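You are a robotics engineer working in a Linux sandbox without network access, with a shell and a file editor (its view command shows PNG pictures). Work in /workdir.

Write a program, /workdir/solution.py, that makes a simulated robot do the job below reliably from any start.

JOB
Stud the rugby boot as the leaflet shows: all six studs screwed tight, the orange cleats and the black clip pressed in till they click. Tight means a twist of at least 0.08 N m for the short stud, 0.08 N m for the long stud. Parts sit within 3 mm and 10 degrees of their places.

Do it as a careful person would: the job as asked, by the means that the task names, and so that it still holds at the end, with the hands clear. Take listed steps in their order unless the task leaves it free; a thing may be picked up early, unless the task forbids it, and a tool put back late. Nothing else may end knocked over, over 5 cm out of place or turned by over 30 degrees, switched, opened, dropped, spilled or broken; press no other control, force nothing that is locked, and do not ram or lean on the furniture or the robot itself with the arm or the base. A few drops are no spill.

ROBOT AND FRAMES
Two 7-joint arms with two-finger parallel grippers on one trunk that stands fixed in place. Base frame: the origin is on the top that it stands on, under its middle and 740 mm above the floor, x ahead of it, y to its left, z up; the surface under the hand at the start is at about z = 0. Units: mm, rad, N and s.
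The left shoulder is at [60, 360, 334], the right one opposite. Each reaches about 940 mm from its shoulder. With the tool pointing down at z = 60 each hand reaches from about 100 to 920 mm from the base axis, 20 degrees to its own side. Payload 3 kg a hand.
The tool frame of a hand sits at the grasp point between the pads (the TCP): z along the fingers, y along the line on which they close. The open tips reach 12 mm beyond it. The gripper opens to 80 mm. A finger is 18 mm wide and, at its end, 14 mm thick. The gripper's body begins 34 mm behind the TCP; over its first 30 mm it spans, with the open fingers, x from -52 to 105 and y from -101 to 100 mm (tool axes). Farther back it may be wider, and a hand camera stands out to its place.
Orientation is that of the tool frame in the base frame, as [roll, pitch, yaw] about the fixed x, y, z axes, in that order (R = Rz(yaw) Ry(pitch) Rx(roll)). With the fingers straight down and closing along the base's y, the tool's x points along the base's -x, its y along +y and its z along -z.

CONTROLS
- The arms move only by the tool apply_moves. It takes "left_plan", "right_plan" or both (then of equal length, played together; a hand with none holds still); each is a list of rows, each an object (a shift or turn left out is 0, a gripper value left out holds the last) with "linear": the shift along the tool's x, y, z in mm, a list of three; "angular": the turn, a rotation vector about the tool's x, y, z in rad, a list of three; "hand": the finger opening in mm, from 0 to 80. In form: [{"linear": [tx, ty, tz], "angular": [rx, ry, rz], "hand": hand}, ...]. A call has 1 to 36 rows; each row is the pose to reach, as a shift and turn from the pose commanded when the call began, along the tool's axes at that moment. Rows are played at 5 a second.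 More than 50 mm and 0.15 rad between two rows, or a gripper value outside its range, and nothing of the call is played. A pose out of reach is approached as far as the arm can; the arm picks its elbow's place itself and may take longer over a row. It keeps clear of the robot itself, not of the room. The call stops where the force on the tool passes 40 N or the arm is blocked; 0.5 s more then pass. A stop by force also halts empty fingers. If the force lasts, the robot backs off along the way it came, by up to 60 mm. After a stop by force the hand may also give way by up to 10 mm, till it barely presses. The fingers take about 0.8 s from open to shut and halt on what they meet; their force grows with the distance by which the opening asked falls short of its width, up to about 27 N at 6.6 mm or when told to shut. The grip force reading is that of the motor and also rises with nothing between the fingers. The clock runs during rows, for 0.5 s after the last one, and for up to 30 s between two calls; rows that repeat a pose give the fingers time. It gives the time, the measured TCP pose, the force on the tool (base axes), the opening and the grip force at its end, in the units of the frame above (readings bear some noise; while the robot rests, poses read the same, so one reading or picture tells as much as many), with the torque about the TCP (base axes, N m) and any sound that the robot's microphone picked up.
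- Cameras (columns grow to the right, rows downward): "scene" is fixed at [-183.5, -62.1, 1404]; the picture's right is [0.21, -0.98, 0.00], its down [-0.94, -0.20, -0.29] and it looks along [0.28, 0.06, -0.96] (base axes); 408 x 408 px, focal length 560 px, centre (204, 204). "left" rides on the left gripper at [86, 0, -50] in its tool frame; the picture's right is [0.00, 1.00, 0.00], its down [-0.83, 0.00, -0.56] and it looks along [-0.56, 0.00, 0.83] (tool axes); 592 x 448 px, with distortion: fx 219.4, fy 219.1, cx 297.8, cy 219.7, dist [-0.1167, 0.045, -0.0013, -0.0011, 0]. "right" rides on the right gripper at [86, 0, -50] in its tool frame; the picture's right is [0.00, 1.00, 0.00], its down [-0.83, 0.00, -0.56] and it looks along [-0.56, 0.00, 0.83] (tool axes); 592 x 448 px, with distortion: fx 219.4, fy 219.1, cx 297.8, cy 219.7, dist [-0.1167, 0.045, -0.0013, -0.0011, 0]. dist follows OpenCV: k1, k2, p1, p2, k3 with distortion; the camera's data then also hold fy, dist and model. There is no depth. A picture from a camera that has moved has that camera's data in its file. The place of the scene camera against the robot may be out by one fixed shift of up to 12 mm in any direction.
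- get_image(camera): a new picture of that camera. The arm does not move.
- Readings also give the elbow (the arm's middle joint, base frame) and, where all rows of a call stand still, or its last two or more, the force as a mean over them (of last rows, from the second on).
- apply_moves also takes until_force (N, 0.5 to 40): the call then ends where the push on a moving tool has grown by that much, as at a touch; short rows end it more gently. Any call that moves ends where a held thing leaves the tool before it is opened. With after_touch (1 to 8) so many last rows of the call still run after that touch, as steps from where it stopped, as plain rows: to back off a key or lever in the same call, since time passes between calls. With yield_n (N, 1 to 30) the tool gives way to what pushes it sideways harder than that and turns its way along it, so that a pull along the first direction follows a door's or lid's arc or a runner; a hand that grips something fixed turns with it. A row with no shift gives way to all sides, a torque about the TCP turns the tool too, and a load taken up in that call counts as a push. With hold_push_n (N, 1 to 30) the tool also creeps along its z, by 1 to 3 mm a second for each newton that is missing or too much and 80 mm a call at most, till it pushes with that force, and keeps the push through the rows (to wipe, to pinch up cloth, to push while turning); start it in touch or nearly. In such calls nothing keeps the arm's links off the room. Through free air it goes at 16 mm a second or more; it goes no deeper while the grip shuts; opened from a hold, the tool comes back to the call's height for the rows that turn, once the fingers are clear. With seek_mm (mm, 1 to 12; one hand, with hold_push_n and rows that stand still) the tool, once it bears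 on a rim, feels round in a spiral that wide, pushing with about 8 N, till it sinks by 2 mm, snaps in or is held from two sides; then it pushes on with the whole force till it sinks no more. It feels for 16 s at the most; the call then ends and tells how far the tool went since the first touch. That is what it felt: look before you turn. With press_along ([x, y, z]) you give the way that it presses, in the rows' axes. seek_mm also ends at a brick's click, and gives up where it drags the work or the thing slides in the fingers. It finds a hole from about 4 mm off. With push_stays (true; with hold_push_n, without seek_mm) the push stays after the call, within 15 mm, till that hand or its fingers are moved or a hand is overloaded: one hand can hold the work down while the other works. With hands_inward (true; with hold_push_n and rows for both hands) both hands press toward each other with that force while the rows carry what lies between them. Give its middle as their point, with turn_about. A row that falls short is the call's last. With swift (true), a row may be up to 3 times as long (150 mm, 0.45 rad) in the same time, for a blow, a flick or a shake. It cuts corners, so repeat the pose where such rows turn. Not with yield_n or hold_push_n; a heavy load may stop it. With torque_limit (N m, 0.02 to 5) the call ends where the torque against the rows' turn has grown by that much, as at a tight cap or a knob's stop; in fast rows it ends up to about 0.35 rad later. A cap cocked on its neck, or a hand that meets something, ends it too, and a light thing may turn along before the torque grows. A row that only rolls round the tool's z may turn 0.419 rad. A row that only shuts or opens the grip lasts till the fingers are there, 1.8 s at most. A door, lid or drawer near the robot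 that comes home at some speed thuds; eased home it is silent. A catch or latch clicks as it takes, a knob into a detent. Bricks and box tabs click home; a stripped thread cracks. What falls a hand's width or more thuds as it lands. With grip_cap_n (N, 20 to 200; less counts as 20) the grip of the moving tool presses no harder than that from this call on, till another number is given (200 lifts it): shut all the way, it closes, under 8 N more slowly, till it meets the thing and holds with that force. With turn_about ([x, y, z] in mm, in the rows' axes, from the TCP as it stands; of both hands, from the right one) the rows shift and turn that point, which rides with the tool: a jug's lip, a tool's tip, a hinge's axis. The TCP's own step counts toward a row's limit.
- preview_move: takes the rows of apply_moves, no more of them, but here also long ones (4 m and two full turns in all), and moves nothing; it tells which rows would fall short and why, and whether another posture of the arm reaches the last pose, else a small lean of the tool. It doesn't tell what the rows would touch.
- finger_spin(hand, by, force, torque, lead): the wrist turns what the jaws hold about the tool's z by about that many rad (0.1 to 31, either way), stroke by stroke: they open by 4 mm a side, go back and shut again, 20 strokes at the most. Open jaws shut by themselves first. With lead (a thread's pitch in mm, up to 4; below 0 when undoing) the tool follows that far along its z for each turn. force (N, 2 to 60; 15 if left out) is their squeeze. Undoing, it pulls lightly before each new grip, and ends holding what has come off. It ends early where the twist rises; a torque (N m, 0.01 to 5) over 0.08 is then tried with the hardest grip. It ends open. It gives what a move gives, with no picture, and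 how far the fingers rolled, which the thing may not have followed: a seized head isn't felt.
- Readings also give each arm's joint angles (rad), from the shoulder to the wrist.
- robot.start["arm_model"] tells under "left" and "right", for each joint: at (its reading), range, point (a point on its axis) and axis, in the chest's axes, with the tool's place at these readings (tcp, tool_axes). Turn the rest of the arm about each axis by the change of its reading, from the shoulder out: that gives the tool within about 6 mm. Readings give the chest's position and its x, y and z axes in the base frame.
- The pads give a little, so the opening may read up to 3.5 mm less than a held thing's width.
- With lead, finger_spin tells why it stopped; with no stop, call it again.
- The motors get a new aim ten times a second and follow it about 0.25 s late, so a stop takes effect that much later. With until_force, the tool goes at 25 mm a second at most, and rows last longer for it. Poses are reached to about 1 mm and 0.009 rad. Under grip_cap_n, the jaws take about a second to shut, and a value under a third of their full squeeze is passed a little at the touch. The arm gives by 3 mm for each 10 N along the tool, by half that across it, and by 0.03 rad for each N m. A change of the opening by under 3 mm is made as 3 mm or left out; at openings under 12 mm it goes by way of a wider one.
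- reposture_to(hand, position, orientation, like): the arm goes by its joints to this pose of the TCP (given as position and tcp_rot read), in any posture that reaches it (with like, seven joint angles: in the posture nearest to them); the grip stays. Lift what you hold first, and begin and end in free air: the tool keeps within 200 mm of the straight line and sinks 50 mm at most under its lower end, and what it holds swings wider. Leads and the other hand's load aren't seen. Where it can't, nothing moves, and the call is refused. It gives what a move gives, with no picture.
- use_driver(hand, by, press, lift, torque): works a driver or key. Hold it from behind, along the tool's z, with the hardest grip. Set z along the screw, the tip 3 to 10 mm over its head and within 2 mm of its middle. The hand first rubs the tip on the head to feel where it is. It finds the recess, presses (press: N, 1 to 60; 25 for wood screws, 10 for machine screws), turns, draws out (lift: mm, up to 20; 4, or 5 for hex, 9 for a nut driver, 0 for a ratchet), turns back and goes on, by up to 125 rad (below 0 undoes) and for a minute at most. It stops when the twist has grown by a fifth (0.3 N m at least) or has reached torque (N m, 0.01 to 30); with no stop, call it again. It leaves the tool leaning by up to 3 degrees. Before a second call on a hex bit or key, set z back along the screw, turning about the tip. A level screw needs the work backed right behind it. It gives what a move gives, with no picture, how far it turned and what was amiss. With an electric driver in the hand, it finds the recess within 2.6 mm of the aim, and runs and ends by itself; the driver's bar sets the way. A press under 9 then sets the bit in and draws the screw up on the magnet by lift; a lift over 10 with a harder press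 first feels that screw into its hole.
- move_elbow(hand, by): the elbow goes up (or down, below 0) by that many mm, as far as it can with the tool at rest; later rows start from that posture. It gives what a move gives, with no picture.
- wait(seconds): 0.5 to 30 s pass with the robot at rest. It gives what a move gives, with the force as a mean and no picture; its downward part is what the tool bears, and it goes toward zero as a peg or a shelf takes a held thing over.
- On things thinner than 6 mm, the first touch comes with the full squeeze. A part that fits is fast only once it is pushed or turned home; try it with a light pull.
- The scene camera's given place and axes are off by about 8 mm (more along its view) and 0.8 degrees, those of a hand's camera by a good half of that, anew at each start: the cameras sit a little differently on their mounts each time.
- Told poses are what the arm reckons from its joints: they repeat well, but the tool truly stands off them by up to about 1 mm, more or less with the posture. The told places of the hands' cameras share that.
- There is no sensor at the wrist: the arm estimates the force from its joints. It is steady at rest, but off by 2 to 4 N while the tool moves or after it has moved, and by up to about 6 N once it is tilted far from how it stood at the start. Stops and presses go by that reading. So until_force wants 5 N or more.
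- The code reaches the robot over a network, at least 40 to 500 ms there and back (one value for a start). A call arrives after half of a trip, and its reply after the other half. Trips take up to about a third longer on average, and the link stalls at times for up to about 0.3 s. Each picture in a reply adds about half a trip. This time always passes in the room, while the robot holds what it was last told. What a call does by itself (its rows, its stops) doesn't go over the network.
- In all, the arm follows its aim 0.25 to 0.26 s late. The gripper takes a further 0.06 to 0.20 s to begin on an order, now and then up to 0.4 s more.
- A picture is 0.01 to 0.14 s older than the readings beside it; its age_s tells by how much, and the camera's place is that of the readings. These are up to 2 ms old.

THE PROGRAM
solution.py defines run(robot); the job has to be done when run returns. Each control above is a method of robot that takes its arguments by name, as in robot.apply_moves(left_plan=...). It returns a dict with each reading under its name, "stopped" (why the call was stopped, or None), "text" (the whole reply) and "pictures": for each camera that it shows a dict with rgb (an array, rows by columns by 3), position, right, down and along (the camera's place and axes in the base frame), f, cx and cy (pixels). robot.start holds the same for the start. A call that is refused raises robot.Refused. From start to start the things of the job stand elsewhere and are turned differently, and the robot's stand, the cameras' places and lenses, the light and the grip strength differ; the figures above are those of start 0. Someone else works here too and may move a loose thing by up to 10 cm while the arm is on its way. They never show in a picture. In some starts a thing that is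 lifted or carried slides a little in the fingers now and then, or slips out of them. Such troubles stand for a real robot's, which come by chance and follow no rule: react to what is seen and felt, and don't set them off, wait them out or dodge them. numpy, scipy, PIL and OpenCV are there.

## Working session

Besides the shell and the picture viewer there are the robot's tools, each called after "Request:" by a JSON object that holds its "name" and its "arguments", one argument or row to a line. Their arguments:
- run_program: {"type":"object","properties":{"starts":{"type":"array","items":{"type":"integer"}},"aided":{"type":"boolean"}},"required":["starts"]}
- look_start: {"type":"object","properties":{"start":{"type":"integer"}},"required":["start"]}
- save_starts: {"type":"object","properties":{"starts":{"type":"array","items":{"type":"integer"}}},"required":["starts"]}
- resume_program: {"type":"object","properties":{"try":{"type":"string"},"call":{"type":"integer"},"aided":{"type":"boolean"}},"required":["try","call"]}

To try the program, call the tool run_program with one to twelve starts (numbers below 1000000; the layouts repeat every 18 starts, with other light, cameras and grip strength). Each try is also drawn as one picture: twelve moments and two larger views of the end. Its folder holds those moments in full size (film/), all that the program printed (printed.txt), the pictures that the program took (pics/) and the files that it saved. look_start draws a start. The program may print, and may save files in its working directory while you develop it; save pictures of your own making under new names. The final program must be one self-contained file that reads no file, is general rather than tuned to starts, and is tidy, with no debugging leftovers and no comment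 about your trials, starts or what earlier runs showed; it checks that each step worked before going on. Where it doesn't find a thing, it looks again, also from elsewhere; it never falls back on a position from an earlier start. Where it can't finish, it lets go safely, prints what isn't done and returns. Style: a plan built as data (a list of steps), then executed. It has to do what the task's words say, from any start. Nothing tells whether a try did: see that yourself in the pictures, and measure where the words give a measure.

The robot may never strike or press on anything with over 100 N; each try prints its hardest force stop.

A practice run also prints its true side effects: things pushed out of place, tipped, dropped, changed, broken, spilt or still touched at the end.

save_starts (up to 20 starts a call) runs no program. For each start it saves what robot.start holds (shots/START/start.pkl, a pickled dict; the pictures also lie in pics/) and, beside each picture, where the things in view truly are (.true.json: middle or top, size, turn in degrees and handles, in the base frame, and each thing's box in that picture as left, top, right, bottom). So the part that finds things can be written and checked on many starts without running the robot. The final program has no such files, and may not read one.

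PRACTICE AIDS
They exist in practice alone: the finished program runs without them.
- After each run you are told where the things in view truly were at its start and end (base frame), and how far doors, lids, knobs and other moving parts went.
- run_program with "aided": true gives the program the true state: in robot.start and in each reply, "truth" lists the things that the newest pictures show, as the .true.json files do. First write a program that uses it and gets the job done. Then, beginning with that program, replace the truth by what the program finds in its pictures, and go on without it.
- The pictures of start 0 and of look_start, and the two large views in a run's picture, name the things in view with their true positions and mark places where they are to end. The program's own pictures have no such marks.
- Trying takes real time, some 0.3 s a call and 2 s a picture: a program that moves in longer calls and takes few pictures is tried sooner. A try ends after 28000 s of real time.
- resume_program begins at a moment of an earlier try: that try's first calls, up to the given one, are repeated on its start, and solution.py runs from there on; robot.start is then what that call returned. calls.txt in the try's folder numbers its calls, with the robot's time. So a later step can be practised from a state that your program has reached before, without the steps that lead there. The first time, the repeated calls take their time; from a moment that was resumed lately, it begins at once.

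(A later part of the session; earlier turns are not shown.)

```bash
cd /workdir/dev; cat src/00_head.py src/10_geom.py src/20_kin.py src/30_motion.py
```

```text
"""Stud the rugby boot: two long studs, four short studs, four cleats, then the clip.

Studs and cleats lie on their sides. One hand pinches a part at its foot, the other takes it over
along its axis and fits it from above. Units are mm, rad and N, in the robot's base frame.
"""
from dataclasses import dataclass, field

import cv2
import numpy as np
from scipy import ndimage
from scipy.optimize import least_squares, minimize
from scipy.spatial.transform import Rotation

SIDES = ("left", "right")
UP = np.array([0.0, 0.0, 1.0])


class Trouble(Exception):
    """A step did not work; the message says what was seen or felt."""


# ---------------------------------------------------------------- geometry

def vec(*values):
    return np.array(values, float)


def norm(v):
    return np.linalg.norm(v, axis=-1)


def unit(v):
    return v / norm(v)[..., None]


def wrap(angle, middle=0.0):
    return (angle - middle + np.pi) % (2 * np.pi) - np.pi + middle


def turn(axis, angle):
    """Rotation matrices about the x (0), y (1) or z (2) axis."""
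    angle = np.asarray(angle, float)
    i, j = (axis + 1) % 3, (axis + 2) % 3
    R = np.zeros(angle.shape + (3, 3))
    R[..., axis, axis] = 1
    R[..., i, i] = R[..., j, j] = np.cos(angle)
    R[..., j, i] = np.sin(angle)
    R[..., i, j] = -R[..., j, i]
    return R


def exp_rot(w):
    w = np.asarray(w, float)
    return Rotation.from_rotvec(w.reshape(-1, 3)).as_matrix().reshape(w.shape + (3,))


def log_rot(R):
    return Rotation.from_matrix(R.reshape(-1, 3, 3)).as_rotvec().reshape(R.shape[:-1])


def inv(R):
    return np.swapaxes(R, -1, -2)


def apply(R, v):
    return (R @ np.asarray(v, float)[..., None])[..., 0]


def frame(z, x):
    """The axes whose z is given and whose x lies nearest to the given one."""
    z = unit(np.asarray(z, float))
    x = unit(x - z * np.dot(x, z))
    return np.stack([x, np.cross(z, x), z], 1)


def tool(yaw, pitch=0.0, roll=0.0):
    """Fingers down; at yaw 0 they close along y and the camera is on the robot's side."""
    return turn(2, yaw) @ turn(1, np.pi) @ turn(1, pitch) @ turn(0, roll)


def heading(v):
    return np.arctan2(v[..., 1], v[..., 0])


def box(centre, half, R=np.eye(3)):
    """A box as five rows: its three axes (as columns), its centre and its half sizes."""
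    centre = np.asarray(centre, float)
    out = np.empty(np.broadcast_shapes(centre.shape[:-1], R.shape[:-2]) + (5, 3))
    out[..., :3, :], out[..., 3, :], out[..., 4, :] = R, centre, half
    return out


def span(x, y, z, R=np.eye(3)):
    """A box from its ranges along three axes."""
    lo, hi = np.transpose([x, y, z]).astype(float)
    return box((lo + hi) / 2, (hi - lo) / 2, R)


def placed(boxes, p, R):
    """Boxes (..., k, 5, 3) of a body, put at the poses p (..., 3), R (..., 3, 3)."""
    R = R[..., None, :, :]
    return box(p[..., None, :] + apply(R, boxes[..., 3, :]), boxes[..., 4, :], R @ boxes[..., :3, :])


def box_gaps(a, b, reach=40.0):
    """Least gap, up to reach, from each box of a (..., 5, 3) to the boxes b (k, 5, 3)."""
    shape, a = a.shape[:-2], a.reshape(-1, 5, 3)
    gaps = np.full(len(a), reach)
    local = np.einsum("kji,nkj->nki", b[:, :3], a[:, None, 3] - b[:, 3])
    i, k = np.nonzero(norm(np.maximum(np.abs(local) - b[:, 4], 0)) < norm(a[:, 4])[:, None] + reach)
    C, t, ha, hb = inv(b[k, :3]) @ a[i, :3], local[i, k], a[i, 4], b[k, 4]
    best = np.maximum((np.abs(t) - hb - apply(np.abs(C), ha)).max(1, initial=-np.inf),
                      (np.abs(apply(inv(C), t)) - ha - apply(np.abs(inv(C)), hb)).max(1, initial=-np.inf))
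    near = best < reach
    i, C, t, ha, hb, best = (v[near] for v in (i, C, t, ha, hb, best))
    axes = np.cross(np.eye(3)[None, :, None], inv(C)[:, None]).reshape(-1, 9, 3)
    apart = np.abs(apply(axes, t)) - apply(np.abs(axes), hb) - apply(np.abs(axes @ C), ha)
    apart = np.where(norm(axes) > 0.05, apart / np.maximum(norm(axes), 0.05), -np.inf)
    np.minimum.at(gaps, i, np.maximum(best, apart.max(1)))
    return gaps.reshape(shape)


# ---------------------------------------------------------------- the robot's body

SHOULDER = {"left": vec(60, 360, 334), "right": vec(60, -360, 334)}
MIRROR = {"left": -1.0, "right": 1.0}
JOINT_LOW = vec(-2.862, -1.728, -2.862, 0.105, -2.862, -0.576, -3.648)
JOINT_HIGH = vec(2.862, 1.728, 2.862, 3.037, 2.862, 3.124, 2.077)
REST_JOINTS = vec(-0.3, -0.5, 0.0, 2.55, 0.0, 1.092, -0.75)
TIP = 12.0
HAND_BODY = np.array([
    span((-24, 24), (-101, 101), (-60, -34)), span((-32, 32), (-103, 103), (-100, -52)),
    span((-52, -25), (-19, 19), (-78, -39)), box((91, 0, -57), (13, 14, 14), turn(1, -0.6)),
    box((58, 0, -76), (36, 5, 5), turn(1, -0.5)), span((-45, 45), (-45, 45), (-160, -100)),
    span((20, 80), (-80, 80), (-138, -98))])
TRUNK = np.array([
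    span((-52, 52), (-52, 52), (0, 70)), span((-100, 66), (-25, 25), (70, 108)),
    box((-50, 0, 400), (20, 20, 310), turn(1, -0.22)),
    span((-95, 135), (262, 458), (0, 140)), span((-95, 135), (-458, -262), (0, 140)),
    span((-2, 122), (298, 422), (140, 400)), span((-2, 122), (-422, -298), (140, 400))])


def finger_boxes(opening):
    """The two finger ends, then the two finger roots, in the tool frame."""
    return np.stack([box(np.multiply.outer(opening / 2 + y, vec(0, s, 0)) + vec(0, 0, z), half) for y, z, half in
                     ((7.2, 2.5, (8.8, 7.2, 9.5)), (15, -21, (10.5, 11.5, 14))) for s in (1, -1)], -3)


def chain(side, q):
    """Origin and axes of each link, and the TCP, for joint angles q (..., 7)."""
    s = MIRROR[side]
    R = [turn(2, s * q[..., 0])]
    for i in range(1, 7):
        R.append(R[-1] @ (turn(1, q[..., i]) if i % 2 else turn(2, s * q[..., i])))
    shoulder = np.broadcast_to(SHOULDER[side], q.shape[:-1] + (3,))
    elbow = shoulder + R[2] @ vec(82.5, 0, 316)
    wrist = elbow + R[3] @ vec(-82.5, 0, 384)
    tcp = wrist + R[5] @ vec(-88, 0, 207)
    return [shoulder] * 3 + [elbow, wrist, wrist, tcp], R


def rest_pose(side):
    at, R = chain(side, REST_JOINTS)
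    return at[6], R[6]


def foreign(side, things):
    """The things other than the arm's own base."""
    return things[norm(things[:, 3, :2] - SHOULDER[side][:2]) > 60]


def link_boxes(side, q):
    """Boxes round the upper arm, the elbow, the forearm and the wrist."""
    at, R = chain(side, q)
    parts = ((2, (0, 0, 200), (58, 58, 120)), (3, (0, 0, 0), (60, 112, 60)),
             (3, (-82.5, 0, 140), (58, 58, 110)), (4, (0, 0, -70), (56, 56, 120)),
             (4, (0, 85 * MIRROR[side], -70), (48, 45, 120)), (5, (-42, 0, -5), (92, 52, 56)))
    return np.stack([box(at[i] + R[i] @ vec(*c), half, R[i]) for i, c, half in parts], -3)


def track(side, q, p, R):
    """Follow tool paths p (n, m, 3), R (n, m, 3, 3) from joints q with least joint motion.

    Gives the joints along each path and the room left to the joint limits (below 0 if it fails).
    """
    q = np.array(np.broadcast_to(q, (len(p), 7)))
    joints, room = [], np.full(len(p), np.inf)
    for k in range(p.shape[1]):
        for _ in range(3):
            at, axes = chain(side, q)
            spin = np.stack([A[..., 1] if i % 2 else MIRROR[side] * A[..., 2] for i, A in enumerate(axes)], 1)
            J = np.concatenate([np.cross(spin, at[6][:, None] - np.stack(at, 1)) / 300, spin], 2)
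            skew = R[:, k] @ inv(axes[6])
            twist = (skew - inv(skew))[:, (2, 0, 1), (1, 2, 0)] / 2
            error = np.concatenate([(p[:, k] - at[6]) / 300, twist], 1)
            q = q + np.clip(J @ np.linalg.solve(inv(J) @ J + 1e-4 * np.eye(6), error[..., None]), -0.6, 0.6)[..., 0]
        joints.append(q)
        limits = np.minimum(q - JOINT_LOW, JOINT_HIGH - q).min(1)
        room = np.minimum(room, np.where((norm(error) < 0.02) & (q[:, 3] > 0.75), limits, -1.0))
    return np.stack(joints, 1), room


def straight(p0, R0, p1, R1, u):
    """Poses at the fractions u of a straight move."""
    p = p0[..., None, :] + u[:, None] * (p1 - p0)[..., None, :]
    return p, R0[..., None, :, :] @ exp_rot(u[:, None] * log_rot(inv(R0) @ R1)[..., None, :])


def swing(side, p0, R0, p1, R1, u):
    """Poses at the fractions u of a move round the arm's base that stays in the wrist's range."""
    def polar(p, R):
        d = p - SHOULDER[side]
        local = turn(2, -heading(d)) @ R
        lean = np.cross(-UP, local[..., 2])
        lean = lean / np.sinc(np.arccos(np.clip(-local[..., 2, 2], -1, 1)) / np.pi)[..., None]
        yaw = wrap(heading(-(exp_rot(-lean) @ local)[..., 0]), MIRROR[side] * np.pi / 4)
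        return np.stack([norm(d[..., :2]), heading(d), d[..., 2], yaw, lean[..., 0], lean[..., 1]], -1)

    a, b = polar(p0, R0)[..., None, :], polar(p1, R1)[..., None, :]
    r, bearing, z, yaw, lx, ly = np.moveaxis(a + u[:, None] * (b - a), -1, 0)
    p = SHOULDER[side] + np.stack([r * np.cos(bearing), r * np.sin(bearing), z], -1)
    return p, turn(2, bearing) @ exp_rot(np.stack([lx, ly, 0 * lx], -1)) @ tool(yaw)


# ---------------------------------------------------------------- moving the arms

ROW_MM, ROW_RAD, ROWS_PER_CALL = 45.0, 0.14, 20
TRAVEL_Z = 200.0
JOINT_ROOM = 0.06
HELD_PART = span((-30, 30), (-30, 30), (4, 26))


def fractions(n):
    return np.arange(1, n + 1) / n


class Arm:
    """One arm: keeps the pose last commanded, and turns poses into rows."""

    def __init__(self, rig, side):
        self.rig, self.side = rig, side
        self.opening, self.laden = 80.0, False
        self.camera_fix = np.zeros(6)
        self.p, self.R = self.measured()

    def reading(self, name):
        return np.array(self.rig.last[f"{self.side}_{name}"], float)

    def measured(self):
        return self.reading("position"), Rotation.from_euler("xyz", self.reading("tcp_rot")).as_matrix()

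    def joints(self):
        return self.reading("joint angles")

    def gap(self):
        return float(self.reading("finger_gap"))

    def hand_boxes(self):
        return np.vstack([finger_boxes(max(self.opening, self.gap())), HAND_BODY] + [[HELD_PART]] * self.laden)

    def boxes(self):
        return np.vstack([placed(self.hand_boxes(), *self.measured()), link_boxes(self.side, self.joints())])

    def rows(self, p, R):
        return [{"linear": (self.R.T @ (a - self.p)).tolist(), "angular": log_rot(self.R.T @ A).tolist()}
                for a, A in zip(p, R)]

    def call(self, name, **arguments):
        """A control that leaves the tool at a place of its own choosing."""
        reply = self.rig.call(name, **arguments)
        self.p, self.R = self.measured()
        return reply

    def play(self, p, R, opening=None, **options):
        """Pass through the poses, one row each; gives the last reply."""
        for k in range(0, len(p), ROWS_PER_CALL):
            rows = self.rows(p[k:k + ROWS_PER_CALL], R[k:k + ROWS_PER_CALL])
            if opening is not None:
                rows[0]["hand"] = self.opening = float(opening)
            reply = self.rig.call("apply_moves", **{f"{self.side}_plan": rows}, **options)
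            self.p, self.R = p[k + len(rows) - 1], R[k + len(rows) - 1]
            if reply["stopped"] or "hold_push_n" in options or norm(self.measured()[0] - self.p) > 12:
                self.p, self.R = self.measured()
                break
        return reply

    def line(self, p, R=None, step=ROW_MM, rest=0, **options):
        """A straight move with at most step mm to the row, and rest rows of standing still."""
        R = self.R if R is None else R
        n = int(np.ceil(max(norm(p - self.p) / step, norm(log_rot(self.R.T @ R)) / ROW_RAD, 1)))
        return self.play(*straight(self.p, self.R, p, R, np.r_[fractions(n), np.ones(rest)]), **options)

    def settle(self, p, R=None, step=ROW_MM, within=0.45, **options):
        """A straight move through free air, corrected by the readings till it is close."""
        R = self.R if R is None else R
        reply = self.line(p, R, step, **options)
        for _ in range(3):
            at, axes = self.measured()
            if reply["stopped"] or norm(at - p) > 6:
                raise Trouble(f"the {self.side} hand stopped {norm(at - p):.0f} mm short ({reply['stopped']})")
            if norm(at - p) < within and norm(log_rot(axes.T @ R)) < 0.012:
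                break
            self.p, self.R = (self.p + at) / 2 if norm(self.p - at) < 0.8 else at, axes
            reply = self.line(p, R)

    def grip(self, opening):
        self.line(self.p, opening=opening)
        return self.gap()

    def route(self, p, R, obstacles, start=None):
        """Clear routes to a pose, shortest first; each is (poses, joints at the end)."""
        p0, R0, q0 = start or (self.p, self.R, self.joints())
        hand = self.hand_boxes()
        margin = min(8.0, box_gaps(placed(hand, np.array([p0, p]), np.array([R0, R])), obstacles).min() - 0.5)
        outs, ins = (self.ways_up(a, A, hand, obstacles, margin) for a, A in ((p0, R0), (p, R)))
        corners = np.array([[p0, *a, *b[::-1], p] for a in outs for b in ins])
        corners = corners[np.argsort(norm(np.diff(corners, axis=1)).sum(1))]
        for batch in np.array_split(corners, np.arange(6, len(corners), 12)):
            ps, Rs = self.through(batch, R0, R, (3, 4, 16, 4, 3))
            q, room = track(self.side, q0, ps, Rs)
            for k in np.flatnonzero(room > min(JOINT_ROOM, np.minimum(q0 - JOINT_LOW, JOINT_HIGH - q0).min() - 0.01)):
                if (box_gaps(placed(hand, ps[k], Rs[k]), obstacles).min() >= margin
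                        and box_gaps(link_boxes(self.side, q[k]), foreign(self.side, obstacles)).min() > 0):
                    yield self.paced(batch[k], R0, R), q[k, -1]

    def ways_up(self, p, R, hand, obstacles, margin):
        """Pairs of corners that lead clear from a pose up to the height for travel."""
        outward = unit((p - SHOULDER[self.side]) * vec(1, 1, 0))
        ways = [(p, p)]
        for first in (p - R[:, 2] * 50, p - R[:, 2] * 110, p + UP * 50, p + UP * 110):
            for aside in (0 * UP, outward * 70, outward * 140, vec(-70, 0, 0)):
                for z in (TRAVEL_Z, TRAVEL_Z + 110):
                    if p[2] < z - 10:
                        low = p + (first - p) * min(1, (z - p[2]) / max(first[2] - p[2], 1))
                        ways.append((low, low + aside + UP * (z - low[2])))
        ways = np.unique(np.round(ways, 6), axis=0)
        u = fractions(8)[:, None, None]
        along = np.concatenate([p + u * (ways[:, 0] - p), ways[:, 0] + u * (ways[:, 1] - ways[:, 0])])
        ways = ways[box_gaps(placed(hand, along, R), obstacles).min((0, 2)) >= margin]
        return ways[np.argsort(norm(ways[:, 0] - p) + norm(ways[:, 1] - ways[:, 0]))]

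    def through(self, corners, R0, R1, counts):
        """Poses along routes (n, 6, 3): two straight legs, a swing and two straight legs."""
        A, B = (np.broadcast_to(R, (len(corners), 3, 3)) for R in (R0, R1))
        legs = [(lambda *a: swing(self.side, *a)) if k == 2 else straight for k in range(5)]
        poses = [leg(corners[:, k], A if k < 3 else B, corners[:, k + 1], A if k < 2 else B, fractions(n))
                 for k, (leg, n) in enumerate(zip(legs, counts)) if n]
        return [np.concatenate(part, 1) for part in zip(*poses)]

    def paced(self, corners, R0, R1):
        """One route as rows within the robot's limits."""
        p, R = swing(self.side, corners[2], R0, corners[3], R1, np.linspace(0, 1, 41))
        counts = np.ceil(norm(np.diff(corners, axis=0)) / ROW_MM - 1e-3).astype(int)
        counts[2] = np.ceil(40 * max(norm(np.diff(p, axis=0)).max() / ROW_MM,
                                     norm(log_rot(inv(R[:-1]) @ R[1:])).max() / ROW_RAD, 1e-3))
        return [part[0] for part in self.through(corners[None], R0, R1, counts)]

    def in_reach(self, p, R):
        keep = np.unique(np.linspace(0, len(p) - 1, 36).round().astype(int))
        reply = self.rig.robot.preview_move(**{f"{self.side}_plan": self.rows(p[keep], R[keep])})
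        return "fall short" not in reply["text"]

    def travel(self, p, R, opening=None, ignore=()):
        """Go to a pose by a route that is clear of everything known."""
        obstacles = self.rig.obstacles(self, ignore)
        for tries, (poses, _) in enumerate(self.route(p, R, obstacles)):
            if self.in_reach(*poses):
                reply = self.play(*poses, opening=opening)
                short = norm(self.measured()[0] - p)
                if reply["stopped"] or short > 5:
                    self.p, self.R = self.measured()
                    raise Trouble(f"the {self.side} hand stopped {short:.0f} mm short on its way ({reply['stopped']})")
                return
            if tries > 5:
                break
        raise Trouble(f"no clear route for the {self.side} hand to {np.round(p)}")

    def retire(self):
        """Out of the other arm's way."""
        p, R = rest_pose(self.side)
        if norm(self.p - p) > 10:
            self.travel(p, R)
```

```bash
cd /workdir/dev; cat src/40_view.py src/45_boot.py src/50_parts.py src/60_scene.py src/65_plan.py
```

```text
# ---------------------------------------------------------------- pictures

CAMERA_AT = vec(86, 0, -50)


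class View:
    """A hand camera's picture, with the pose of the hand that took it."""

    def __init__(self, picture, arm):
        self.rgb = picture["rgb"].astype(np.float32)
        self.fingers = placed(arm.hand_boxes()[:4], *arm.measured())
        self.focal, self.centre = vec(picture["f"], picture["fy"]), vec(picture["cx"], picture["cy"])
        self.dist = vec(*picture["dist"])
        u, _, vt = np.linalg.svd(np.stack([picture["right"], picture["down"], picture["along"]], 1))
        self.told = vec(*picture["position"]), u @ vt
        self.correct(arm.camera_fix)

    def correct(self, fix):
        """Allow for the camera's shift (mm) and turn (0.01 rad) on its mount."""
        self.p, self.R = self.told[0] + self.told[1] @ fix[:3], self.told[1] @ exp_rot(fix[3:] / 100)

    def project(self, points):
        X = (points - self.p) @ self.R
        xy = np.clip(X[..., :2] / np.maximum(X[..., 2:], 1e-3), -4, 4)
        k1, k2, p1, p2, k3 = self.dist
        r2, cross = (xy * xy).sum(-1, keepdims=True), 2 * xy.prod(-1, keepdims=True)
        bent = xy * (1 + r2 * (k1 + r2 * (k2 + r2 * k3))) + cross * vec(p1, p2) + (r2 + 2 * xy * xy) * vec(p2, p1)
        return bent * self.focal + self.centre

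    def shows(self, points):
        """Whether points lie in the picture, clear of the hand itself."""
        u, v = np.moveaxis(self.project(points), -1, 0)
        inside = (u > 3) & (u < self.rgb.shape[1] - 4) & (v > 3) & (v < 0.87 * self.rgb.shape[0])
        return inside & ~hidden(self.p, points, self.fingers, 3.0)

    def sample(self, points):
        """Colours at a grid of points (rows, columns, 3)."""
        uv = self.project(points).astype(np.float32)
        return np.maximum(cv2.remap(self.rgb, uv, None, cv2.INTER_CUBIC, borderMode=cv2.BORDER_REPLICATE), 0)


def hidden(eye, points, boxes, grow=0.0):
    """Whether one of the boxes lies between the eye and each point."""
    blocked = np.zeros(points.shape[:-1], bool)
    for b in boxes:
        start, way = (eye - b[3]) @ b[:3], (points - eye) @ b[:3] + 1e-9
        middle, half = -start / way, (b[4] + grow) / np.abs(way)
        blocked |= np.maximum((middle - half).max(-1), 0) < np.minimum((middle + half).min(-1), 1)
    return blocked


def grid(origin, R, half_x, half_y, pitch):
    """Points of the plane through origin along the x (rows) and y (columns) of R."""
    x, y = (np.arange(-round(h / pitch), round(h / pitch) + 1) * pitch for h in (half_x, half_y))
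    return origin + x[:, None, None] * R[:, 0] + y[None, :, None] * R[:, 1]


def tones(rgb):
    """Brightness, redness and yellowness, all as logarithms, so that shade alters only the first."""
    r, g, b = np.moveaxis(np.log(rgb + 8), -1, 0)
    return np.stack([(r + g + b) / 3, r - g, g - b], -1)


def stadium(half_length, radius, n=32):
    """Points and outward normals of a slot's outline along y (a circle if half_length is 0)."""
    angle = (np.arange(n) + 0.5) * 2 * np.pi / n
    normals = np.stack([np.cos(angle), np.sin(angle), 0 * angle], 1)
    points = normals * radius + np.sign(normals) * vec(0, half_length, 0)
    sides = [(vec(s * radius, y, 0), vec(s, 0, 0)) for s in (1, -1)
             for y in np.linspace(-half_length, half_length, int(half_length * 1.5))]
    return np.array([*points, *(s[0] for s in sides)]), np.array([*normals, *(s[1] for s in sides)])


# ---------------------------------------------------------------- the boot

@dataclass(eq=False)
class Place:
    """A socket or slot: the part that it takes, and its mouth in the boot's frame (heel toward +y)."""
    kind: str
    at: np.ndarray


PLACES = [Place(kind, vec(*at)) for kind, at in (
    ("long stud", (20.8, 96.5, -3.9)), ("long stud", (-21.4, 96.6, -4.0)),
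    ("short stud", (31.2, -29.5, 3.0)), ("short stud", (-30.0, -29.5, 3.0)),
    ("short stud", (26.6, -73.5, 3.0)), ("short stud", (-30.9, -73.4, 3.0)),
    ("cleat", (23.6, 57.3, -2.7)), ("cleat", (-23.2, 57.3, -2.7)),
    ("cleat", (-0.7, -51.5, 3.0)), ("cleat", (-4.7, -101.5, 1.3)),
    ("clip", (2.2, 12.1, 1.4)))]
MOUTHS = {"long stud": (0.0, 4.5), "short stud": (0.0, 4.5), "cleat": (4.5, 2.7), "clip": (13.3, 2.7)}
SOLE_Z = 123.0


def boot_axes(pose):
    """Origin and axes of the boot from x, y, z (mm) and roll, pitch, yaw (0.01 rad)."""
    return pose[:3], turn(2, pose[5] / 100) @ turn(1, pose[4] / 100) @ turn(0, pose[3] / 100)


def mouth_scores(view, points, pitch):
    """For each kind of place, how much each point of a grid on the sole looks like its mouth."""
    tone = tones(view.sample(points))
    dark = (tone[..., 0] - 2 * tone[..., 2]).astype(np.float32)
    shown, scores = view.shows(points), {}
    for kind, (half_length, radius) in MOUTHS.items():
        x, y, _ = np.moveaxis(grid(np.zeros(3), np.eye(3), radius + 4, half_length + radius + 4, pitch), -1, 0)
        out = np.hypot(x, np.maximum(np.abs(y) - half_length, 0))
        pattern = np.clip((out - radius) / max(pitch, 1), -0.5, 0.5) + np.clip((out - 2.4) / max(pitch, 1), -0.5, 0.5)
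        pad = [(n // 2, n // 2) for n in pattern.shape]
        score = cv2.matchTemplate(np.pad(dark, pad, "edge"), pattern.astype(np.float32), cv2.TM_CCOEFF_NORMED)
        scores[kind] = np.maximum(score, 0) ** 2 * shown
    return scores


def match_sole(views, pose, places, reach, turns, pitch):
    """The boot's pose, within reach of a guess, at which the given places show best, and how well."""
    origin, R = boot_axes(pose)
    n, spare = round(reach / pitch), round(115 / pitch)
    points = grid(origin, R, (n + spare) * pitch, (n + spare) * pitch, pitch)
    each = [mouth_scores(view, points, pitch) for view in views]
    loose = np.ones((2 * round(2 / pitch) + 1,) * 2, np.uint8)
    scores = {kind: np.mean([cv2.GaussianBlur(cv2.dilate(s[kind], loose), None, 1) for s in each], 0) for kind in MOUTHS}
    far = norm(grid(np.zeros(3), np.eye(3), n * pitch, n * pitch, pitch)) / reach
    found = []
    for angle in turns:
        corners = np.round(apply(turn(2, angle), [place.at for place in places])[:, :2] / pitch).astype(int) + spare
        total = np.mean([scores[place.kind][i:i + 2 * n + 1, j:j + 2 * n + 1]
                         for place, (i, j) in zip(places, corners)], 0) - 0.03 * far - 0.1 * abs(angle)
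        i, j = np.unravel_index(total.argmax(), total.shape)
        found.append((total[i, j], np.r_[points[i + spare, j + spare], pose[3:5], pose[5] + 100 * angle]))
    return max(found, key=lambda f: f[0])[::-1]


def trace_mouth(view, pose, place):
    """Pixels on the outline of a place's mouth, or None if it does not show clearly."""
    origin, R = boot_axes(pose)
    patch = grid(origin + R @ place.at, R, 12, 24, 0.5)
    score = mouth_scores(view, patch, 0.5)[place.kind][15:-15, 39:-39]
    middle = patch[15:-15, 39:-39][np.unravel_index(score.argmax(), score.shape)]
    outline, normals = (v @ R.T for v in stadium(*MOUTHS[place.kind]))
    if score.max() < 0.35 or not view.shows(middle + outline).all():
        return None
    steps = np.arange(-2.0, 2.01, 0.1)
    for reach in (1.3, 0.8):
        tone = tones(view.sample(middle + outline[:, None] + normals[:, None] * steps[:, None])) * vec(1, 0, -2)
        slope = ndimage.gaussian_filter1d(tone, 2.5, axis=1, order=1)
        edge = np.maximum(slope.sum(-1), 0) if place.kind in ("cleat", "clip") else norm(slope)
        offsets = steps[(edge * (np.abs(steps) < reach)).argmax(1)]
        A = np.c_[normals @ R[:, :2], np.ones(len(normals)), (outline @ R[:, 1]) * (normals @ R[:, 0]) / 10]
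        A[:, 3] *= MOUTHS[place.kind][0] > 0
        fit = least_squares(lambda x: A @ x - offsets, np.zeros(4), loss="cauchy", f_scale=0.2)
        middle = middle + R[:, :2] @ fit.x[:2]
    if np.median(np.abs(fit.fun)) > 0.3:
        return None
    along = (R[:, 1] + R[:, 0] * fit.x[3] / 10) * MOUTHS[place.kind][0] / 2
    return view.project(np.array([middle - along, middle + along]))


def fit_boot(sightings, pose, fix=None):
    """The boot's pose, and given a first fix also the camera's mount, from (view, place, pixels)."""
    views = {view for view, _, _ in sightings} if fix is not None else ()

    def errors(x):
        origin, R = boot_axes(x[:6])
        for view in views:
            view.correct(x[6:])
        ends = [view.project(origin + (place.at + np.outer((-0.5, 0.5), (0, MOUTHS[place.kind][0], 0))) @ R.T) - uv
                for view, place, uv in sightings]
        level = np.r_[x[2] - SOLE_Z, x[3:5]] * (0.3 if len(sightings) > 5 else 2.0)
        return np.r_[np.ravel(ends), level, (x[:6] - pose) * 0.01, x[6:] * vec(0.05, 0.05, 0.05, 0.3, 0.3, 0.3)]

    x = least_squares(errors, np.r_[pose, np.zeros(6) if fix is None else fix], loss="soft_l1", f_scale=0.5).x
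    misses = np.abs(errors(x)[:4 * len(sightings)]).reshape(-1, 4).max(1, initial=0)
    return x[:6], x[6:], [sighting for sighting, miss in zip(sightings, misses) if miss < 2.0]


def sight_boot(view, pose, places):
    """Find the given places in one view, starting near a pose; gives the new pose and the sightings."""
    pose, _ = match_sole([view], pose, places, 24, np.radians(np.arange(-10, 11)), 1.0)
    for _ in range(2):
        traces = [(view, place, trace_mouth(view, pose, place)) for place in places]
        pose, _, sightings = fit_boot([trace for trace in traces if trace[2] is not None], pose)
    return pose, sightings


# ---------------------------------------------------------------- the parts

def rings(*levels, n=16):
    """Corners of a convex piece from (z, half length along x, radius) levels."""
    angle = np.arange(n) * 2 * np.pi / n + (np.pi / n if n > 6 else 0)
    return np.vstack([np.stack([r * np.cos(angle) + h * np.sign(np.cos(angle)), r * np.sin(angle), z + 0 * angle], 1)
                      for z, h, r in levels])


@dataclass(frozen=True)
class Shape:
    """A kind of part. Its origin is the middle of its seat; z runs from its foot to its head."""
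    foot: np.ndarray
    body: tuple
    rests: dict
    foot_width: float
    grip_width: float

    @property
    def corners(self):
        return np.vstack([self.foot, *self.body])


def stud_shape(*head):
    body = rings((0, 0, 8.8), (1.5, 0, 8.8)), rings((1.5, 0, 9.1), (10, 0, 9.1), n=6), rings((10, 0, 7), *head)
    return Shape(rings((-5, 0, 2.5), (0, 0, 2.5)), body, {"lying": 90, "leaning": 41, "upright": 0}, 5, 16)


SHAPES = {
    "long stud": stud_shape((20, 0, 5), (22, 0, 3)),
    "short stud": stud_shape((15, 0, 5.3), (17, 0, 3)),
    "cleat": Shape(rings((-5, 4.5, 2.4), (0, 4.5, 2.4)), (rings((0, 6, 6), (8, 6, 5.5), (15, 4.5, 4.6)),),
                   {"lying": 95, "leaning": 52, "upright": 0}, 14, 12),
    "clip": Shape(rings((-5, 13.3, 2.4), (0, 13.3, 2.4)), (rings((0, 16.5, 10.5), (6, 16.5, 10.5), (10, 16, 8.5)),),
                  {"upright": 0, "leaning": 31}, 5, 21)}


@dataclass(eq=False)
class Part:
    """A loose part: how it rests, where its middle is, and the way that its foot points (rad)."""
    kind: str
    rest: str
    xy: np.ndarray
    yaw: float
    floor: float = 0.0

    def pose(self):
        return resting_pose(self.kind, self.rest, self.xy, self.yaw, self.floor)

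    def corners(self):
        p, R = self.pose()
        return p + SHAPES[self.kind].corners @ R.T

    def middle(self):
        return np.r_[self.xy, self.floor + 7]

    def box(self):
        R = turn(2, self.yaw)
        local = self.corners() @ R
        return box(R @ (local.max(0) + local.min(0)) / 2, np.ptp(local, axis=0) / 2, R)


def resting_pose(kind, rest, xy, yaw, floor=0.0):
    """Poses of a part at rest with its middle over xy (..., 2)."""
    shape = SHAPES[kind]
    tilted = turn(2, -np.pi / 2) @ turn(0, np.radians(shape.rests[rest]))
    solid = np.vstack([shape.foot, *shape.body[-2:]]) @ tilted.T
    offset = np.r_[-(solid.max(0) + solid.min(0))[:2] / 2, floor - solid[:, 2].min()]
    return np.asarray(xy) @ np.eye(2, 3) + apply(turn(2, yaw), offset), turn(2, yaw) @ tilted


# ---------------------------------------------------------------- what is known of the table

TABLE = span((-200, 1000), (-1000, 1000), (-50, 0))
JIG = np.array([span((-48, 48), (-117, 123), (0, 12)), span((-28, 28), (14, 114), (12, 36)),
                span((-40, 40), (-100, -72), (12, 86))])
BOOT = np.array([span((-43, 45), (-100, 0), (-43, 4)), span((-32, 30), (-124, -100), (-40, 3)),
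                 span((-35, 35), (0, 110), (-25, 2)), span((-25, 25), (110, 123), (-60, -3)),
                 span((-31, 31), (-40, 110), (-60, -25)), span((-27, 27), (-10, 112), (-92, -60))])
LEAFLET_LEAN = np.radians(27)
LEAFLET = box(turn(1, LEAFLET_LEAN) @ vec(40, 0, 149), (40, 290, 150), turn(1, LEAFLET_LEAN))


@dataclass
class Scene:
    boot: np.ndarray = None
    jig: np.ndarray = None
    fixtures: dict = field(default_factory=dict)
    parts: list = field(default_factory=list)
    fitted: list = field(default_factory=list)
    clutter: np.ndarray = field(default_factory=lambda: np.zeros((0, 2)))

    def free_places(self):
        return [place for place in PLACES if place not in self.fitted]

    def mouth(self, place):
        origin, R = boot_axes(self.boot)
        return origin + R @ place.at

    def tall_things(self):
        """Boxes round all that a hand's body could meet, but for the table."""
        things = [TRUNK, *self.fixtures.values()]
        if self.boot is not None:
            heads = [box(place.at + UP * 11, (10, 13, 11)) for place in self.fitted]
            things.append(placed(np.array([*BOOT, *heads]), *boot_axes(self.boot)))
            things.append(placed(JIG, self.jig[:3] * vec(1, 1, 0), turn(2, self.jig[5] / 100)))
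        return np.vstack(things)

    def things(self, but=None):
        return np.array([*self.tall_things(), *(part.box() for part in self.parts if part is not but)])


# ---------------------------------------------------------------- choosing grips and places

HOVER = 40.0
BODY_ROOM, FINGER_ROOM = 5.0, 1.2
SEAT_TO_TCP = 13.5


@dataclass
class Grips:
    """Tool poses, each with the width of what it holds, its opening and its cost."""
    p: np.ndarray
    R: np.ndarray
    width: np.ndarray
    opening: np.ndarray
    cost: np.ndarray
    back: np.ndarray = None

    def __getitem__(self, index):
        return Grips(*(None if v is None else v[index] for v in vars(self).values()))

    def __len__(self):
        return len(self.cost)


def tip_depth(R, opening):
    """How far the lowest corner of the fingers lies under the TCP."""
    return -TIP * R[..., 2, 2] + 9 * np.abs(R[..., 2, 0]) + (opening / 2 + 14) * np.abs(R[..., 2, 1])


def loose_grips(part):
    """Grips from all sides that are good enough to carry a part to an open spot."""
    askew, pitch, spare = (v.ravel() for v in np.meshgrid(
        np.radians(np.arange(0, 360, 7.5)), (0, 0.12, 0.25, 0.38, 0.5, -0.12, -0.25, -0.38, -0.5, -0.65, -0.8), (11, 6)))
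    R = tool(part.yaw + askew, pitch)
    corners = part.corners()
    across = R[:, :, 1] @ corners.T
    width = np.ptp(across, axis=1)
    ends = [np.exp(2 * (side - side.max(1, keepdims=True))) for side in (across, -across)]
    middle = sum(end @ corners / end.sum(1, keepdims=True) for end in ends) / 2
    p = middle - 6 * R[:, :, 2]
    p[:, 2] = np.maximum(p[:, 2], part.floor + 2 + tip_depth(R, 0))
    cost = 1.5 * np.abs(np.sin(2 * askew)) + 2 * np.abs(pitch) + (spare < 10)
    cost += np.abs(np.cos(askew) if part.kind == "clip" and part.rest == "upright" else np.sin(askew))
    return Grips(p, R, width, width + spare, cost)


def final_holds(kind, rest):
    """Tool poses in the part's frame from which it gets fitted, with the width between the pads."""
    if rest == "upright":
        return [(vec(0, 0, SEAT_TO_TCP), tool(yaw), SHAPES[kind].grip_width) for yaw in (0, np.pi)]
    if rest == "lying":
        return [(vec(0, 7.8 if kind == "cleat" else 6.5, -10.3), frame(vec(0, -1, 0), -UP), SHAPES[kind].foot_width)]
    return []


def held_at(holds, p, R):
    """The grips that give these holds on a part at the poses p (n, 3), R (n, 3, 3); hold by hold."""
    width = np.repeat([width for _, _, width in holds], len(p))
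    return Grips(np.vstack([p + R @ at for at, _, _ in holds]), np.vstack([R @ axes for _, axes, _ in holds]),
                 width, width + 9, np.zeros(len(width)))


def room_for(p, R, opening, things, clutter=()):
    """How much more room than it needs the hand has at each pose; below 0 it would touch."""
    fingers = placed(finger_boxes(opening), p, R)
    body = box_gaps(placed(HAND_BODY, p, R), np.array([*things, TABLE])).min(-1) - BODY_ROOM
    room = np.minimum(body, 2 * (box_gaps(fingers, things).min(-1) - FINGER_ROOM))
    if len(clutter):
        tips = fingers[..., :2, :, :]
        for z in (4, 16):
            local = (np.c_[clutter, np.full(len(clutter), z)] - tips[..., 3:4, :]) @ tips[..., :3, :]
            room = np.minimum(room, 2 * ((np.abs(local) - tips[..., 4:, :]).max(-1).min((-1, -2)) - FINGER_ROOM))
    return room


def clear_grips(grips, things, clutter=()):
    """The grips that have room, also on a short way out, with the cost of a tight fit added."""
    grips = grips[room_for(grips.p, grips.R, grips.opening, things) > 0]
    best, grips.back = np.full(len(grips), -1.0), np.zeros((len(grips), 3))
    for back in (UP + 0 * grips.p, -grips.R[:, :, 2]):
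        room = np.min([room_for(grips.p + back * d, grips.R, grips.opening, things, clutter if d < 20 else ())
                       for d in (0, 10, 24, HOVER)], 0)
        grips.back[room > best] = back[room > best]
        best = np.maximum(best, room)
    grips.cost = grips.cost + np.maximum(12 - best, 0) / 4
    return grips[best > 0]


def reach_cost(side, p, R, things):
    """How awkward each tool pose is for an arm; infinite where it can't take the pose."""
    if not len(p):
        return np.zeros(0)
    q, _ = track(side, REST_JOINTS, *swing(side, *rest_pose(side), p, R, fractions(6)))
    q, room = track(side, q[:, -1], p[:, None], R[:, None])
    links = box_gaps(link_boxes(side, q[:, 0]), foreign(side, things)).min(-1)
    return np.where((room > JOINT_ROOM) & (links > 0), np.maximum(0.3 - room, 0) * 6, np.inf)


def reachable(grips, things, sides=SIDES):
    """(side, grip) pairs that the arms can reach, best first."""
    grips = grips[np.argsort(grips.cost)[:150]]
    cost = np.array([grips.cost + np.maximum(reach_cost(side, grips.p, grips.R, things),
                                             reach_cost(side, grips.p + grips.back * HOVER, grips.R, things))
                     for side in sides])
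    order = zip(*np.unravel_index(np.argsort(cost, axis=None), cost.shape))
    return [(sides[s], grips[k]) for s, k in order if np.isfinite(cost[s, k])]
```

```bash
cd /workdir/dev; cat dbg.py truthrig.py offl.py t_grip.py e_hand.py; cat build.sh; cat layouts.py
```

```text
# ---- development helpers
import pickle, time, json, traceback
np.set_printoptions(precision=2, suppress=True, linewidth=170)
def extra(r):
    return [l for l in r['text'].split('\n') if not l.startswith(('left_','right_','chest','time','left joints','right joints'))]
def dump(rig, side, r, tag):
    pickle.dump(dict(pic=r['pictures'][side],read={k:v for k,v in rig.last.items() if k not in('pictures','text','truth')},truth=r.get('truth'),fix=rig.arms[side].camera_fix),open(f'{rig.calls:04d}_{tag}_{side}.pkl','wb'))
def st(a): return f"{a.side} p={a.measured()[0]} gap={a.gap()} F={a.reading('contact_force')} t={a.rig.last['time']}"
def tshow(r,names=('boot','stud','cleat','clip')):
    return ' | '.join(f"{t['name'][:7]} {t['centre']} y{t['yaw']} t{t['tilt']} {t['foot_top_z']}" for t in r['truth'] if t['name'].split()[-1] in names and t['centre'][2]>50)
KIND={'long stud':'long stud','short stud':'short stud','grip cleat':'cleat','shank clip':'clip'}
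def true_part(t):
    kind=KIND[t['name']]; rest=min(SHAPES[kind].rests,key=lambda r:abs(SHAPES[kind].rests[r]-t['tilt']))
    z=t['foot_top_z'][0]; floor=0 if z<6 else 12 if z<14 else 16
    return Part(kind,rest,vec(*t['centre'][:2]),np.radians(t['yaw']+90),floor)
def true_fixture(t):
    c=vec(*t['centre']); R=turn(2,np.radians(t['yaw']+90))
    if t['name']=='leaflet': return placed(LEAFLET[None],c*vec(1,1,0)-R[:,0]*96.5,R)
    if t['name']=='parts bin': return box(c,vec(*t['size'])/2+10,turn(2,np.radians(t['yaw'])))[None]
def true_clutter(T):
    out=[np.zeros((0,2))]
    for t in T:
        if 'holder' in t['name'] or t['name']=='clipboard': out.append(grid(vec(*t['centre']),turn(2,np.radians(t['yaw'])),t['size'][0]/2,t['size'][1]/2,2.0 if 'holder' in t['name'] else 5.0).reshape(-1,3)[:,:2])
    return np.vstack(out)
def boot_boxes(B, yaw=0.0):
    return placed(np.array([span((-48,48),(-117,123),(0,12)), span((-44,44),(-124,5),(12,127)), span((-38,38),(5,124),(12,125))]), vec(B[0],B[1],0), turn(2,yaw))
def true_boxes(things):
    out=[span((-200,900),(-900,900),(-50,0))]
    for t in things:
        c=vec(*t['centre']); yaw=np.radians(t['yaw'])
        if t['name']=='rugby boot': out+=list(boot_boxes(c))
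        elif t['name']=='leaflet':
            out+=list(placed(box((-30+27,0,132-13.6),(31,211,149),turn(1,np.radians(27)))[None],c*vec(1,1,0),turn(2,yaw+np.pi/2)))
        elif t['name'] in('parts bin','stud holder','cleat holder','clipboard','shank clip'): out.append(box(c,vec(*t['size'])/2,turn(2,yaw)))
        else: out.append(box(c,vec(t['size'][0],t['size'][2],t['size'][1])/2,turn(2,yaw)))
    return np.array(out)
class Rig:
    def __init__(s,robot):
        s.robot=robot; s.last=robot.start; s.calls=0; s.things=[]; s.note(robot.start)
        s.arms={h:Arm(s,h) for h in SIDES}
    def note(s,r):
        for t in r.get('truth') or []:
            if t['name'].split()[-1] in('stud','cleat','clip') and t['centre'][2]>25: continue
            same=[x for x in s.things if x['name']==t['name'] and norm(vec(*x['centre'])-t['centre'])<12]
            s.things=[x for x in s.things if not any(x is y for y in same)]+[t]
    def call(s,name,**k):
        s.last=getattr(s.robot,name)(**k); s.calls+=1
        if s.last['stopped'] or extra(s.last): print('   reply',s.calls,name,[e[:110] for e in extra(s.last)])
        return s.last
    def look(s,side,tag='v'):
        r=s.robot.get_image(camera=side); s.calls+=1; s.note(r); dump(s,side,r,tag); return r
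    def other(s,arm): return s.arms['left' if arm.side=='right' else 'right']
    def obstacles(s,arm,ignore=()):
        return np.vstack([TRUNK,true_boxes([t for t in s.things if not any(t is i for i in ignore)]),s.other(arm).boxes()])
    def foreign(s,arm,obs):
        return norm(obs[:,3,:2]-SHOULDER[arm.side][:2])>60
def campose(cam,yaw,pitch):
    R=tool(yaw,pitch); return vec(*cam)-R@vec(86,0,-50),R
def view(rig,arm,tag):
    r=rig.look(arm.side,tag); v=View(r['pictures'][arm.side],arm); v.r=r; return v
def calibrate(rig,arm,pose):
    s=MIRROR[arm.side]; B=pose[:3]*vec(1,1,0); S=[]
    for off,yaw,pitch in (((-30,0,260),0,0.3),((0,-30*s,250),s*1.57,0.2),((30,0,260),s*3.1,0.2),((60,0,280),0,0.45)):
        arm.travel(*campose(B+off,yaw,pitch)); arm.line(arm.p,rest=1); S+=sight_boot(view(rig,arm,'calib'),pose,PLACES)[1]
    pose,arm.camera_fix,seen=fit_boot(S,pose,np.zeros(6)); print('calib',pose,repr(arm.camera_fix),len(seen)); return pose
# offline world from saved truth
import sys; sys.path.insert(0,'/workdir/dev')
exec(open('/workdir/dev/sol.py').read()); exec(open('/workdir/dev/dbg.py').read()); exec(open('/workdir/dev/truthrig.py').read())
from layouts import things as _things
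BOOTS={1:(306,-100),4:(356,-50),13:(356,50)}
def layout(n):
    T=_things(n); names=[t['name'] for t in T]
    if 'rugby boot' not in names: T.append(dict(name='rugby boot',centre=[*BOOTS[n],79],size=[248,88,95],yaw=-90))
    B=vec(*[t for t in T if t['name']=='rugby boot'][0]['centre'])
    for name,off,size,z in (('stud holder',(10,235),(84,132,16),8),('cleat holder',(10,-240),(92,132,16),8),('parts bin',(245,445),(150,235,125),63),('clipboard',(245,-445),(320,230,18),9)):
        if name not in names: T.append(dict(name=name,centre=[B[0]+off[0],B[1]+off[1],z],size=size,yaw=-90))
    return T
import glob
class FakeArm:
    def __init__(s,d,side): s.side=side; s.d=d; s.camera_fix=np.zeros(6)
    def measured(s): r=s.d['read']; return vec(*r[s.side+'_position']),Rotation.from_euler('xyz',r[s.side+'_tcp_rot']).as_matrix()
    def hand_boxes(s): return np.vstack([finger_boxes(s.d['read'][s.side+'_finger_gap']),HAND_BODY])
def load(f):
    d=pickle.load(open(f,'rb')); v=View(d['pic'],FakeArm(d,'left' if f.endswith('left.pkl') else 'right')); v.d=d; v.f=f
    if d.get('fix') is not None: v.correct(d['fix'])
    return v
def loads(pat): return [load(f) for f in sorted(glob.glob('/workdir/runs/'+pat))]
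def save(ims,cols,name='/workdir/v.png'):
    H=max(i.shape[0] for i in ims);W=max(i.shape[1] for i in ims)
    o=np.zeros(((len(ims)+cols-1)//cols*H,cols*W,3),np.uint8)
    for k,i in enumerate(ims):
        if i.ndim==2: i=np.dstack([i]*3)
        o[k//cols*H:k//cols*H+i.shape[0],k%cols*W:k%cols*W+i.shape[1]]=np.clip(i,0,255)
    cv2.imwrite(name,o[...,::-1])
def true_scene(n):
    T=layout(n); S=Scene(); B=[t for t in T if 'boot' in t['name']][0]['centre']; S.boot=vec(B[0],B[1],SOLE_Z,0,0,0); S.jig=S.boot.copy()
    S.parts=[true_part(t) for t in T if t['name'] in KIND]; S.fixtures={t['name']:true_fixture(t) for t in T if t['name'] in('leaflet','parts bin')}; S.clutter=true_clutter(T)
    return S
exec(open('/workdir/dev/offl.py').read())
for n in range(18):
    S=true_scene(n); s=''; t0=time.time()
    for part in S.parts:
        th=S.things(part); cl=S.clutter[norm(S.clutter-part.xy)<55]
        g=clear_grips(loose_grips(part),th,cl); r=reachable(g,th)
        if not r: s+=f'\n    NONE {part} clear={len(g)} boot={S.boot[:2]}'; continue
        side,b=r[0]
        if b.cost>2.5: s+=f"\n    {part.kind} {part.xy-S.boot[:2]} {side} cost {b.cost:.1f} pitch {np.arcsin(-b.R[2,0]):.2f} askew {np.degrees(wrap(heading(-b.R[:,0])-part.yaw)):.0f} spare {b.opening-b.width:.0f} n={len(r)}"
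    print(n,round(time.time()-t0,1),s)
PLACES=dict(heel0=(19.6,94.1,121.4),heel1=(-22.1,96.4,118.6),fore0=(30.8,-29.7,125.5),slot0=(23.1,57.1,119.9),slot2=(-1.1,-51.7,125.5),clip=(1.7,11.8,123.9))
def st(a): return f"{a.side} p={a.measured()[0]} gap={a.gap()} f={a.reading('finger_force')} F={a.reading('contact_force')} t={a.rig.last['time']}"
def near(rig,name,xy): return min((t for t in rig.things if t['name']==name),key=lambda t:norm(vec(*t['centre'])[:2]-xy))
def pinch(rig,A,t):
    d=np.radians(t['yaw']+90); f=vec(np.cos(d),np.sin(d),0); stud='stud' in t['name']
    seat=vec(*t['centre'])+f*(t['size'][2]/2-6); p=seat+f*10.5; p[2]=14.5; R=tool(d+np.pi)
    A.grip(14 if stud else 24)
    A.travel(p+UP*40,R,ignore=[t]); rig.look(A.side,'above')
    A.settle(p,step=20); rig.look(A.side,'down'); print('down',st(A))
    A.line(A.p,opening=0); print('shut',st(A)); rig.look(A.side,'shut')
    A.line(A.p+UP*40,step=20); print('up',st(A)); rig.look(A.side,'up'); A.laden=True
def handover(rig,A,B,stud):
    s=MIRROR[A.side]; RA=frame((0,s*.707,-.707),vec(0,-s*.707,-.707)); H=vec(330,0,300)
    A.travel(H,RA); A.settle(H,RA)
    seat=H+RA@vec(-10.5,0,6.5 if stud else 8.5)
    RB=frame(RA[:,0],RA[:,2])@turn(2,s*(np.pi/6 if stud else np.pi/2))
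    pB=seat-RB[:,2]*13.5
    B.grip(26 if stud else 20)
    B.travel(pB-RB[:,2]*50,RB); rig.look(B.side,'pre'); rig.look(A.side,'pre')
    B.settle(pB,step=15); print('in',st(A),st(B),B.joints()); rig.look(B.side,'in'); rig.look(A.side,'in')
    B.line(B.p,opening=0); print('B shut',st(A),st(B))
    A.grip(20 if stud else 28); A.laden=False; print('A open',st(A),st(B)); rig.look(B.side,'got')
    B.line(B.p-RB[:,2]*30,step=15); rig.look(A.side,'got'); B.line(B.p-RB[:,2]*30); B.laden=True
    A.retire()
def run(robot):
    rig=Rig(robot); L,Rr=rig.arms['left'],rig.arms['right']
    L.retire(); Rr.travel(*campose((300,-110,370),0,0.45)); rig.look('right'); Rr.retire()
    Bt=vec(*near(rig,'rugby boot',vec(0,0))['centre'])*vec(1,1,0)
    t=near(rig,'long stud',vec(245,-13)); pinch(rig,L,t); handover(rig,L,Rr,True)
    P=Bt+PLACES['heel1']; R=tool(0.0)
    Rr.travel(P+UP*50,R); Rr.settle(P+UP*(13.5+6+3),step=15); rig.look('right','over'); print('over',st(Rr))
    r=Rr.line(Rr.p,rest=3,hold_push_n=8,seek_mm=4); print('seek',st(Rr),Rr.p-P); rig.look('right','seek')
    for i in range(3):
        r=Rr.call('finger_spin',hand='right',by=20,force=20,torque=0.12,lead=1.0); print('spin',st(Rr),Rr.p-P,Rr.joints()); r=rig.look('right','spun')
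        print([x for x in r['truth'] if x['name']=='long stud'])
    Rr.line(Rr.p+UP*50); Rr.laden=False; rig.look('right','done'); Rr.retire()
    t=near(rig,'grip cleat',vec(174,-70)); pinch(rig,Rr,t); handover(rig,Rr,L,False)
    P=Bt+PLACES['slot2']; R=tool(-np.pi/2)
    L.travel(P+UP*50,R); L.settle(P+UP*(13.5+6+3),step=15); rig.look('left','over'); print('over',st(L))
    r=L.line(L.p,rest=3,hold_push_n=20,seek_mm=4); print('seek',st(L),L.p-P); rig.look('left','seek')
    L.grip(22); L.line(L.p+UP*50); r=rig.look('left','done'); print([x for x in r['truth'] if x['name']=='grip cleat'])
#!/bin/bash
# build.sh [experiment.py]
cd /workdir/dev; cat src/*.py > sol.py
if [ -n "$1" ]; then cat sol.py dbg.py $1 > ../solution.py; else cp sol.py ../solution.py; fi
import json,glob,numpy as np
def things(n):
    out=[]
    for f in sorted(glob.glob(f'/workdir/shots/{n}/pics/*.true.json')+glob.glob(f'/workdir/shots/{n}/*.true.json')):
        d=json.load(open(f)); d=d if isinstance(d,list) else d.get('things',d)
        for t in d:
            if not any(x['name']==t['name'] and np.linalg.norm(np.array(x['centre'])-t['centre'])<3 for x in out): out.append(t)
    return out
if __name__=='__main__':
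    for n in range(18):
        T=things(n)
        print(n,' '.join(f"{t['name'].replace('grip ','').replace('rugby ','').replace('shank ','').replace(' stud','')}({t['centre'][0]:.0f},{t['centre'][1]:.0f};{t['yaw']+90:.0f})" for t in T if t['name'] not in('parts bin','clipboard')), sum(t['name'].split()[-1] in('stud','cleat','clip') for t in T))
```

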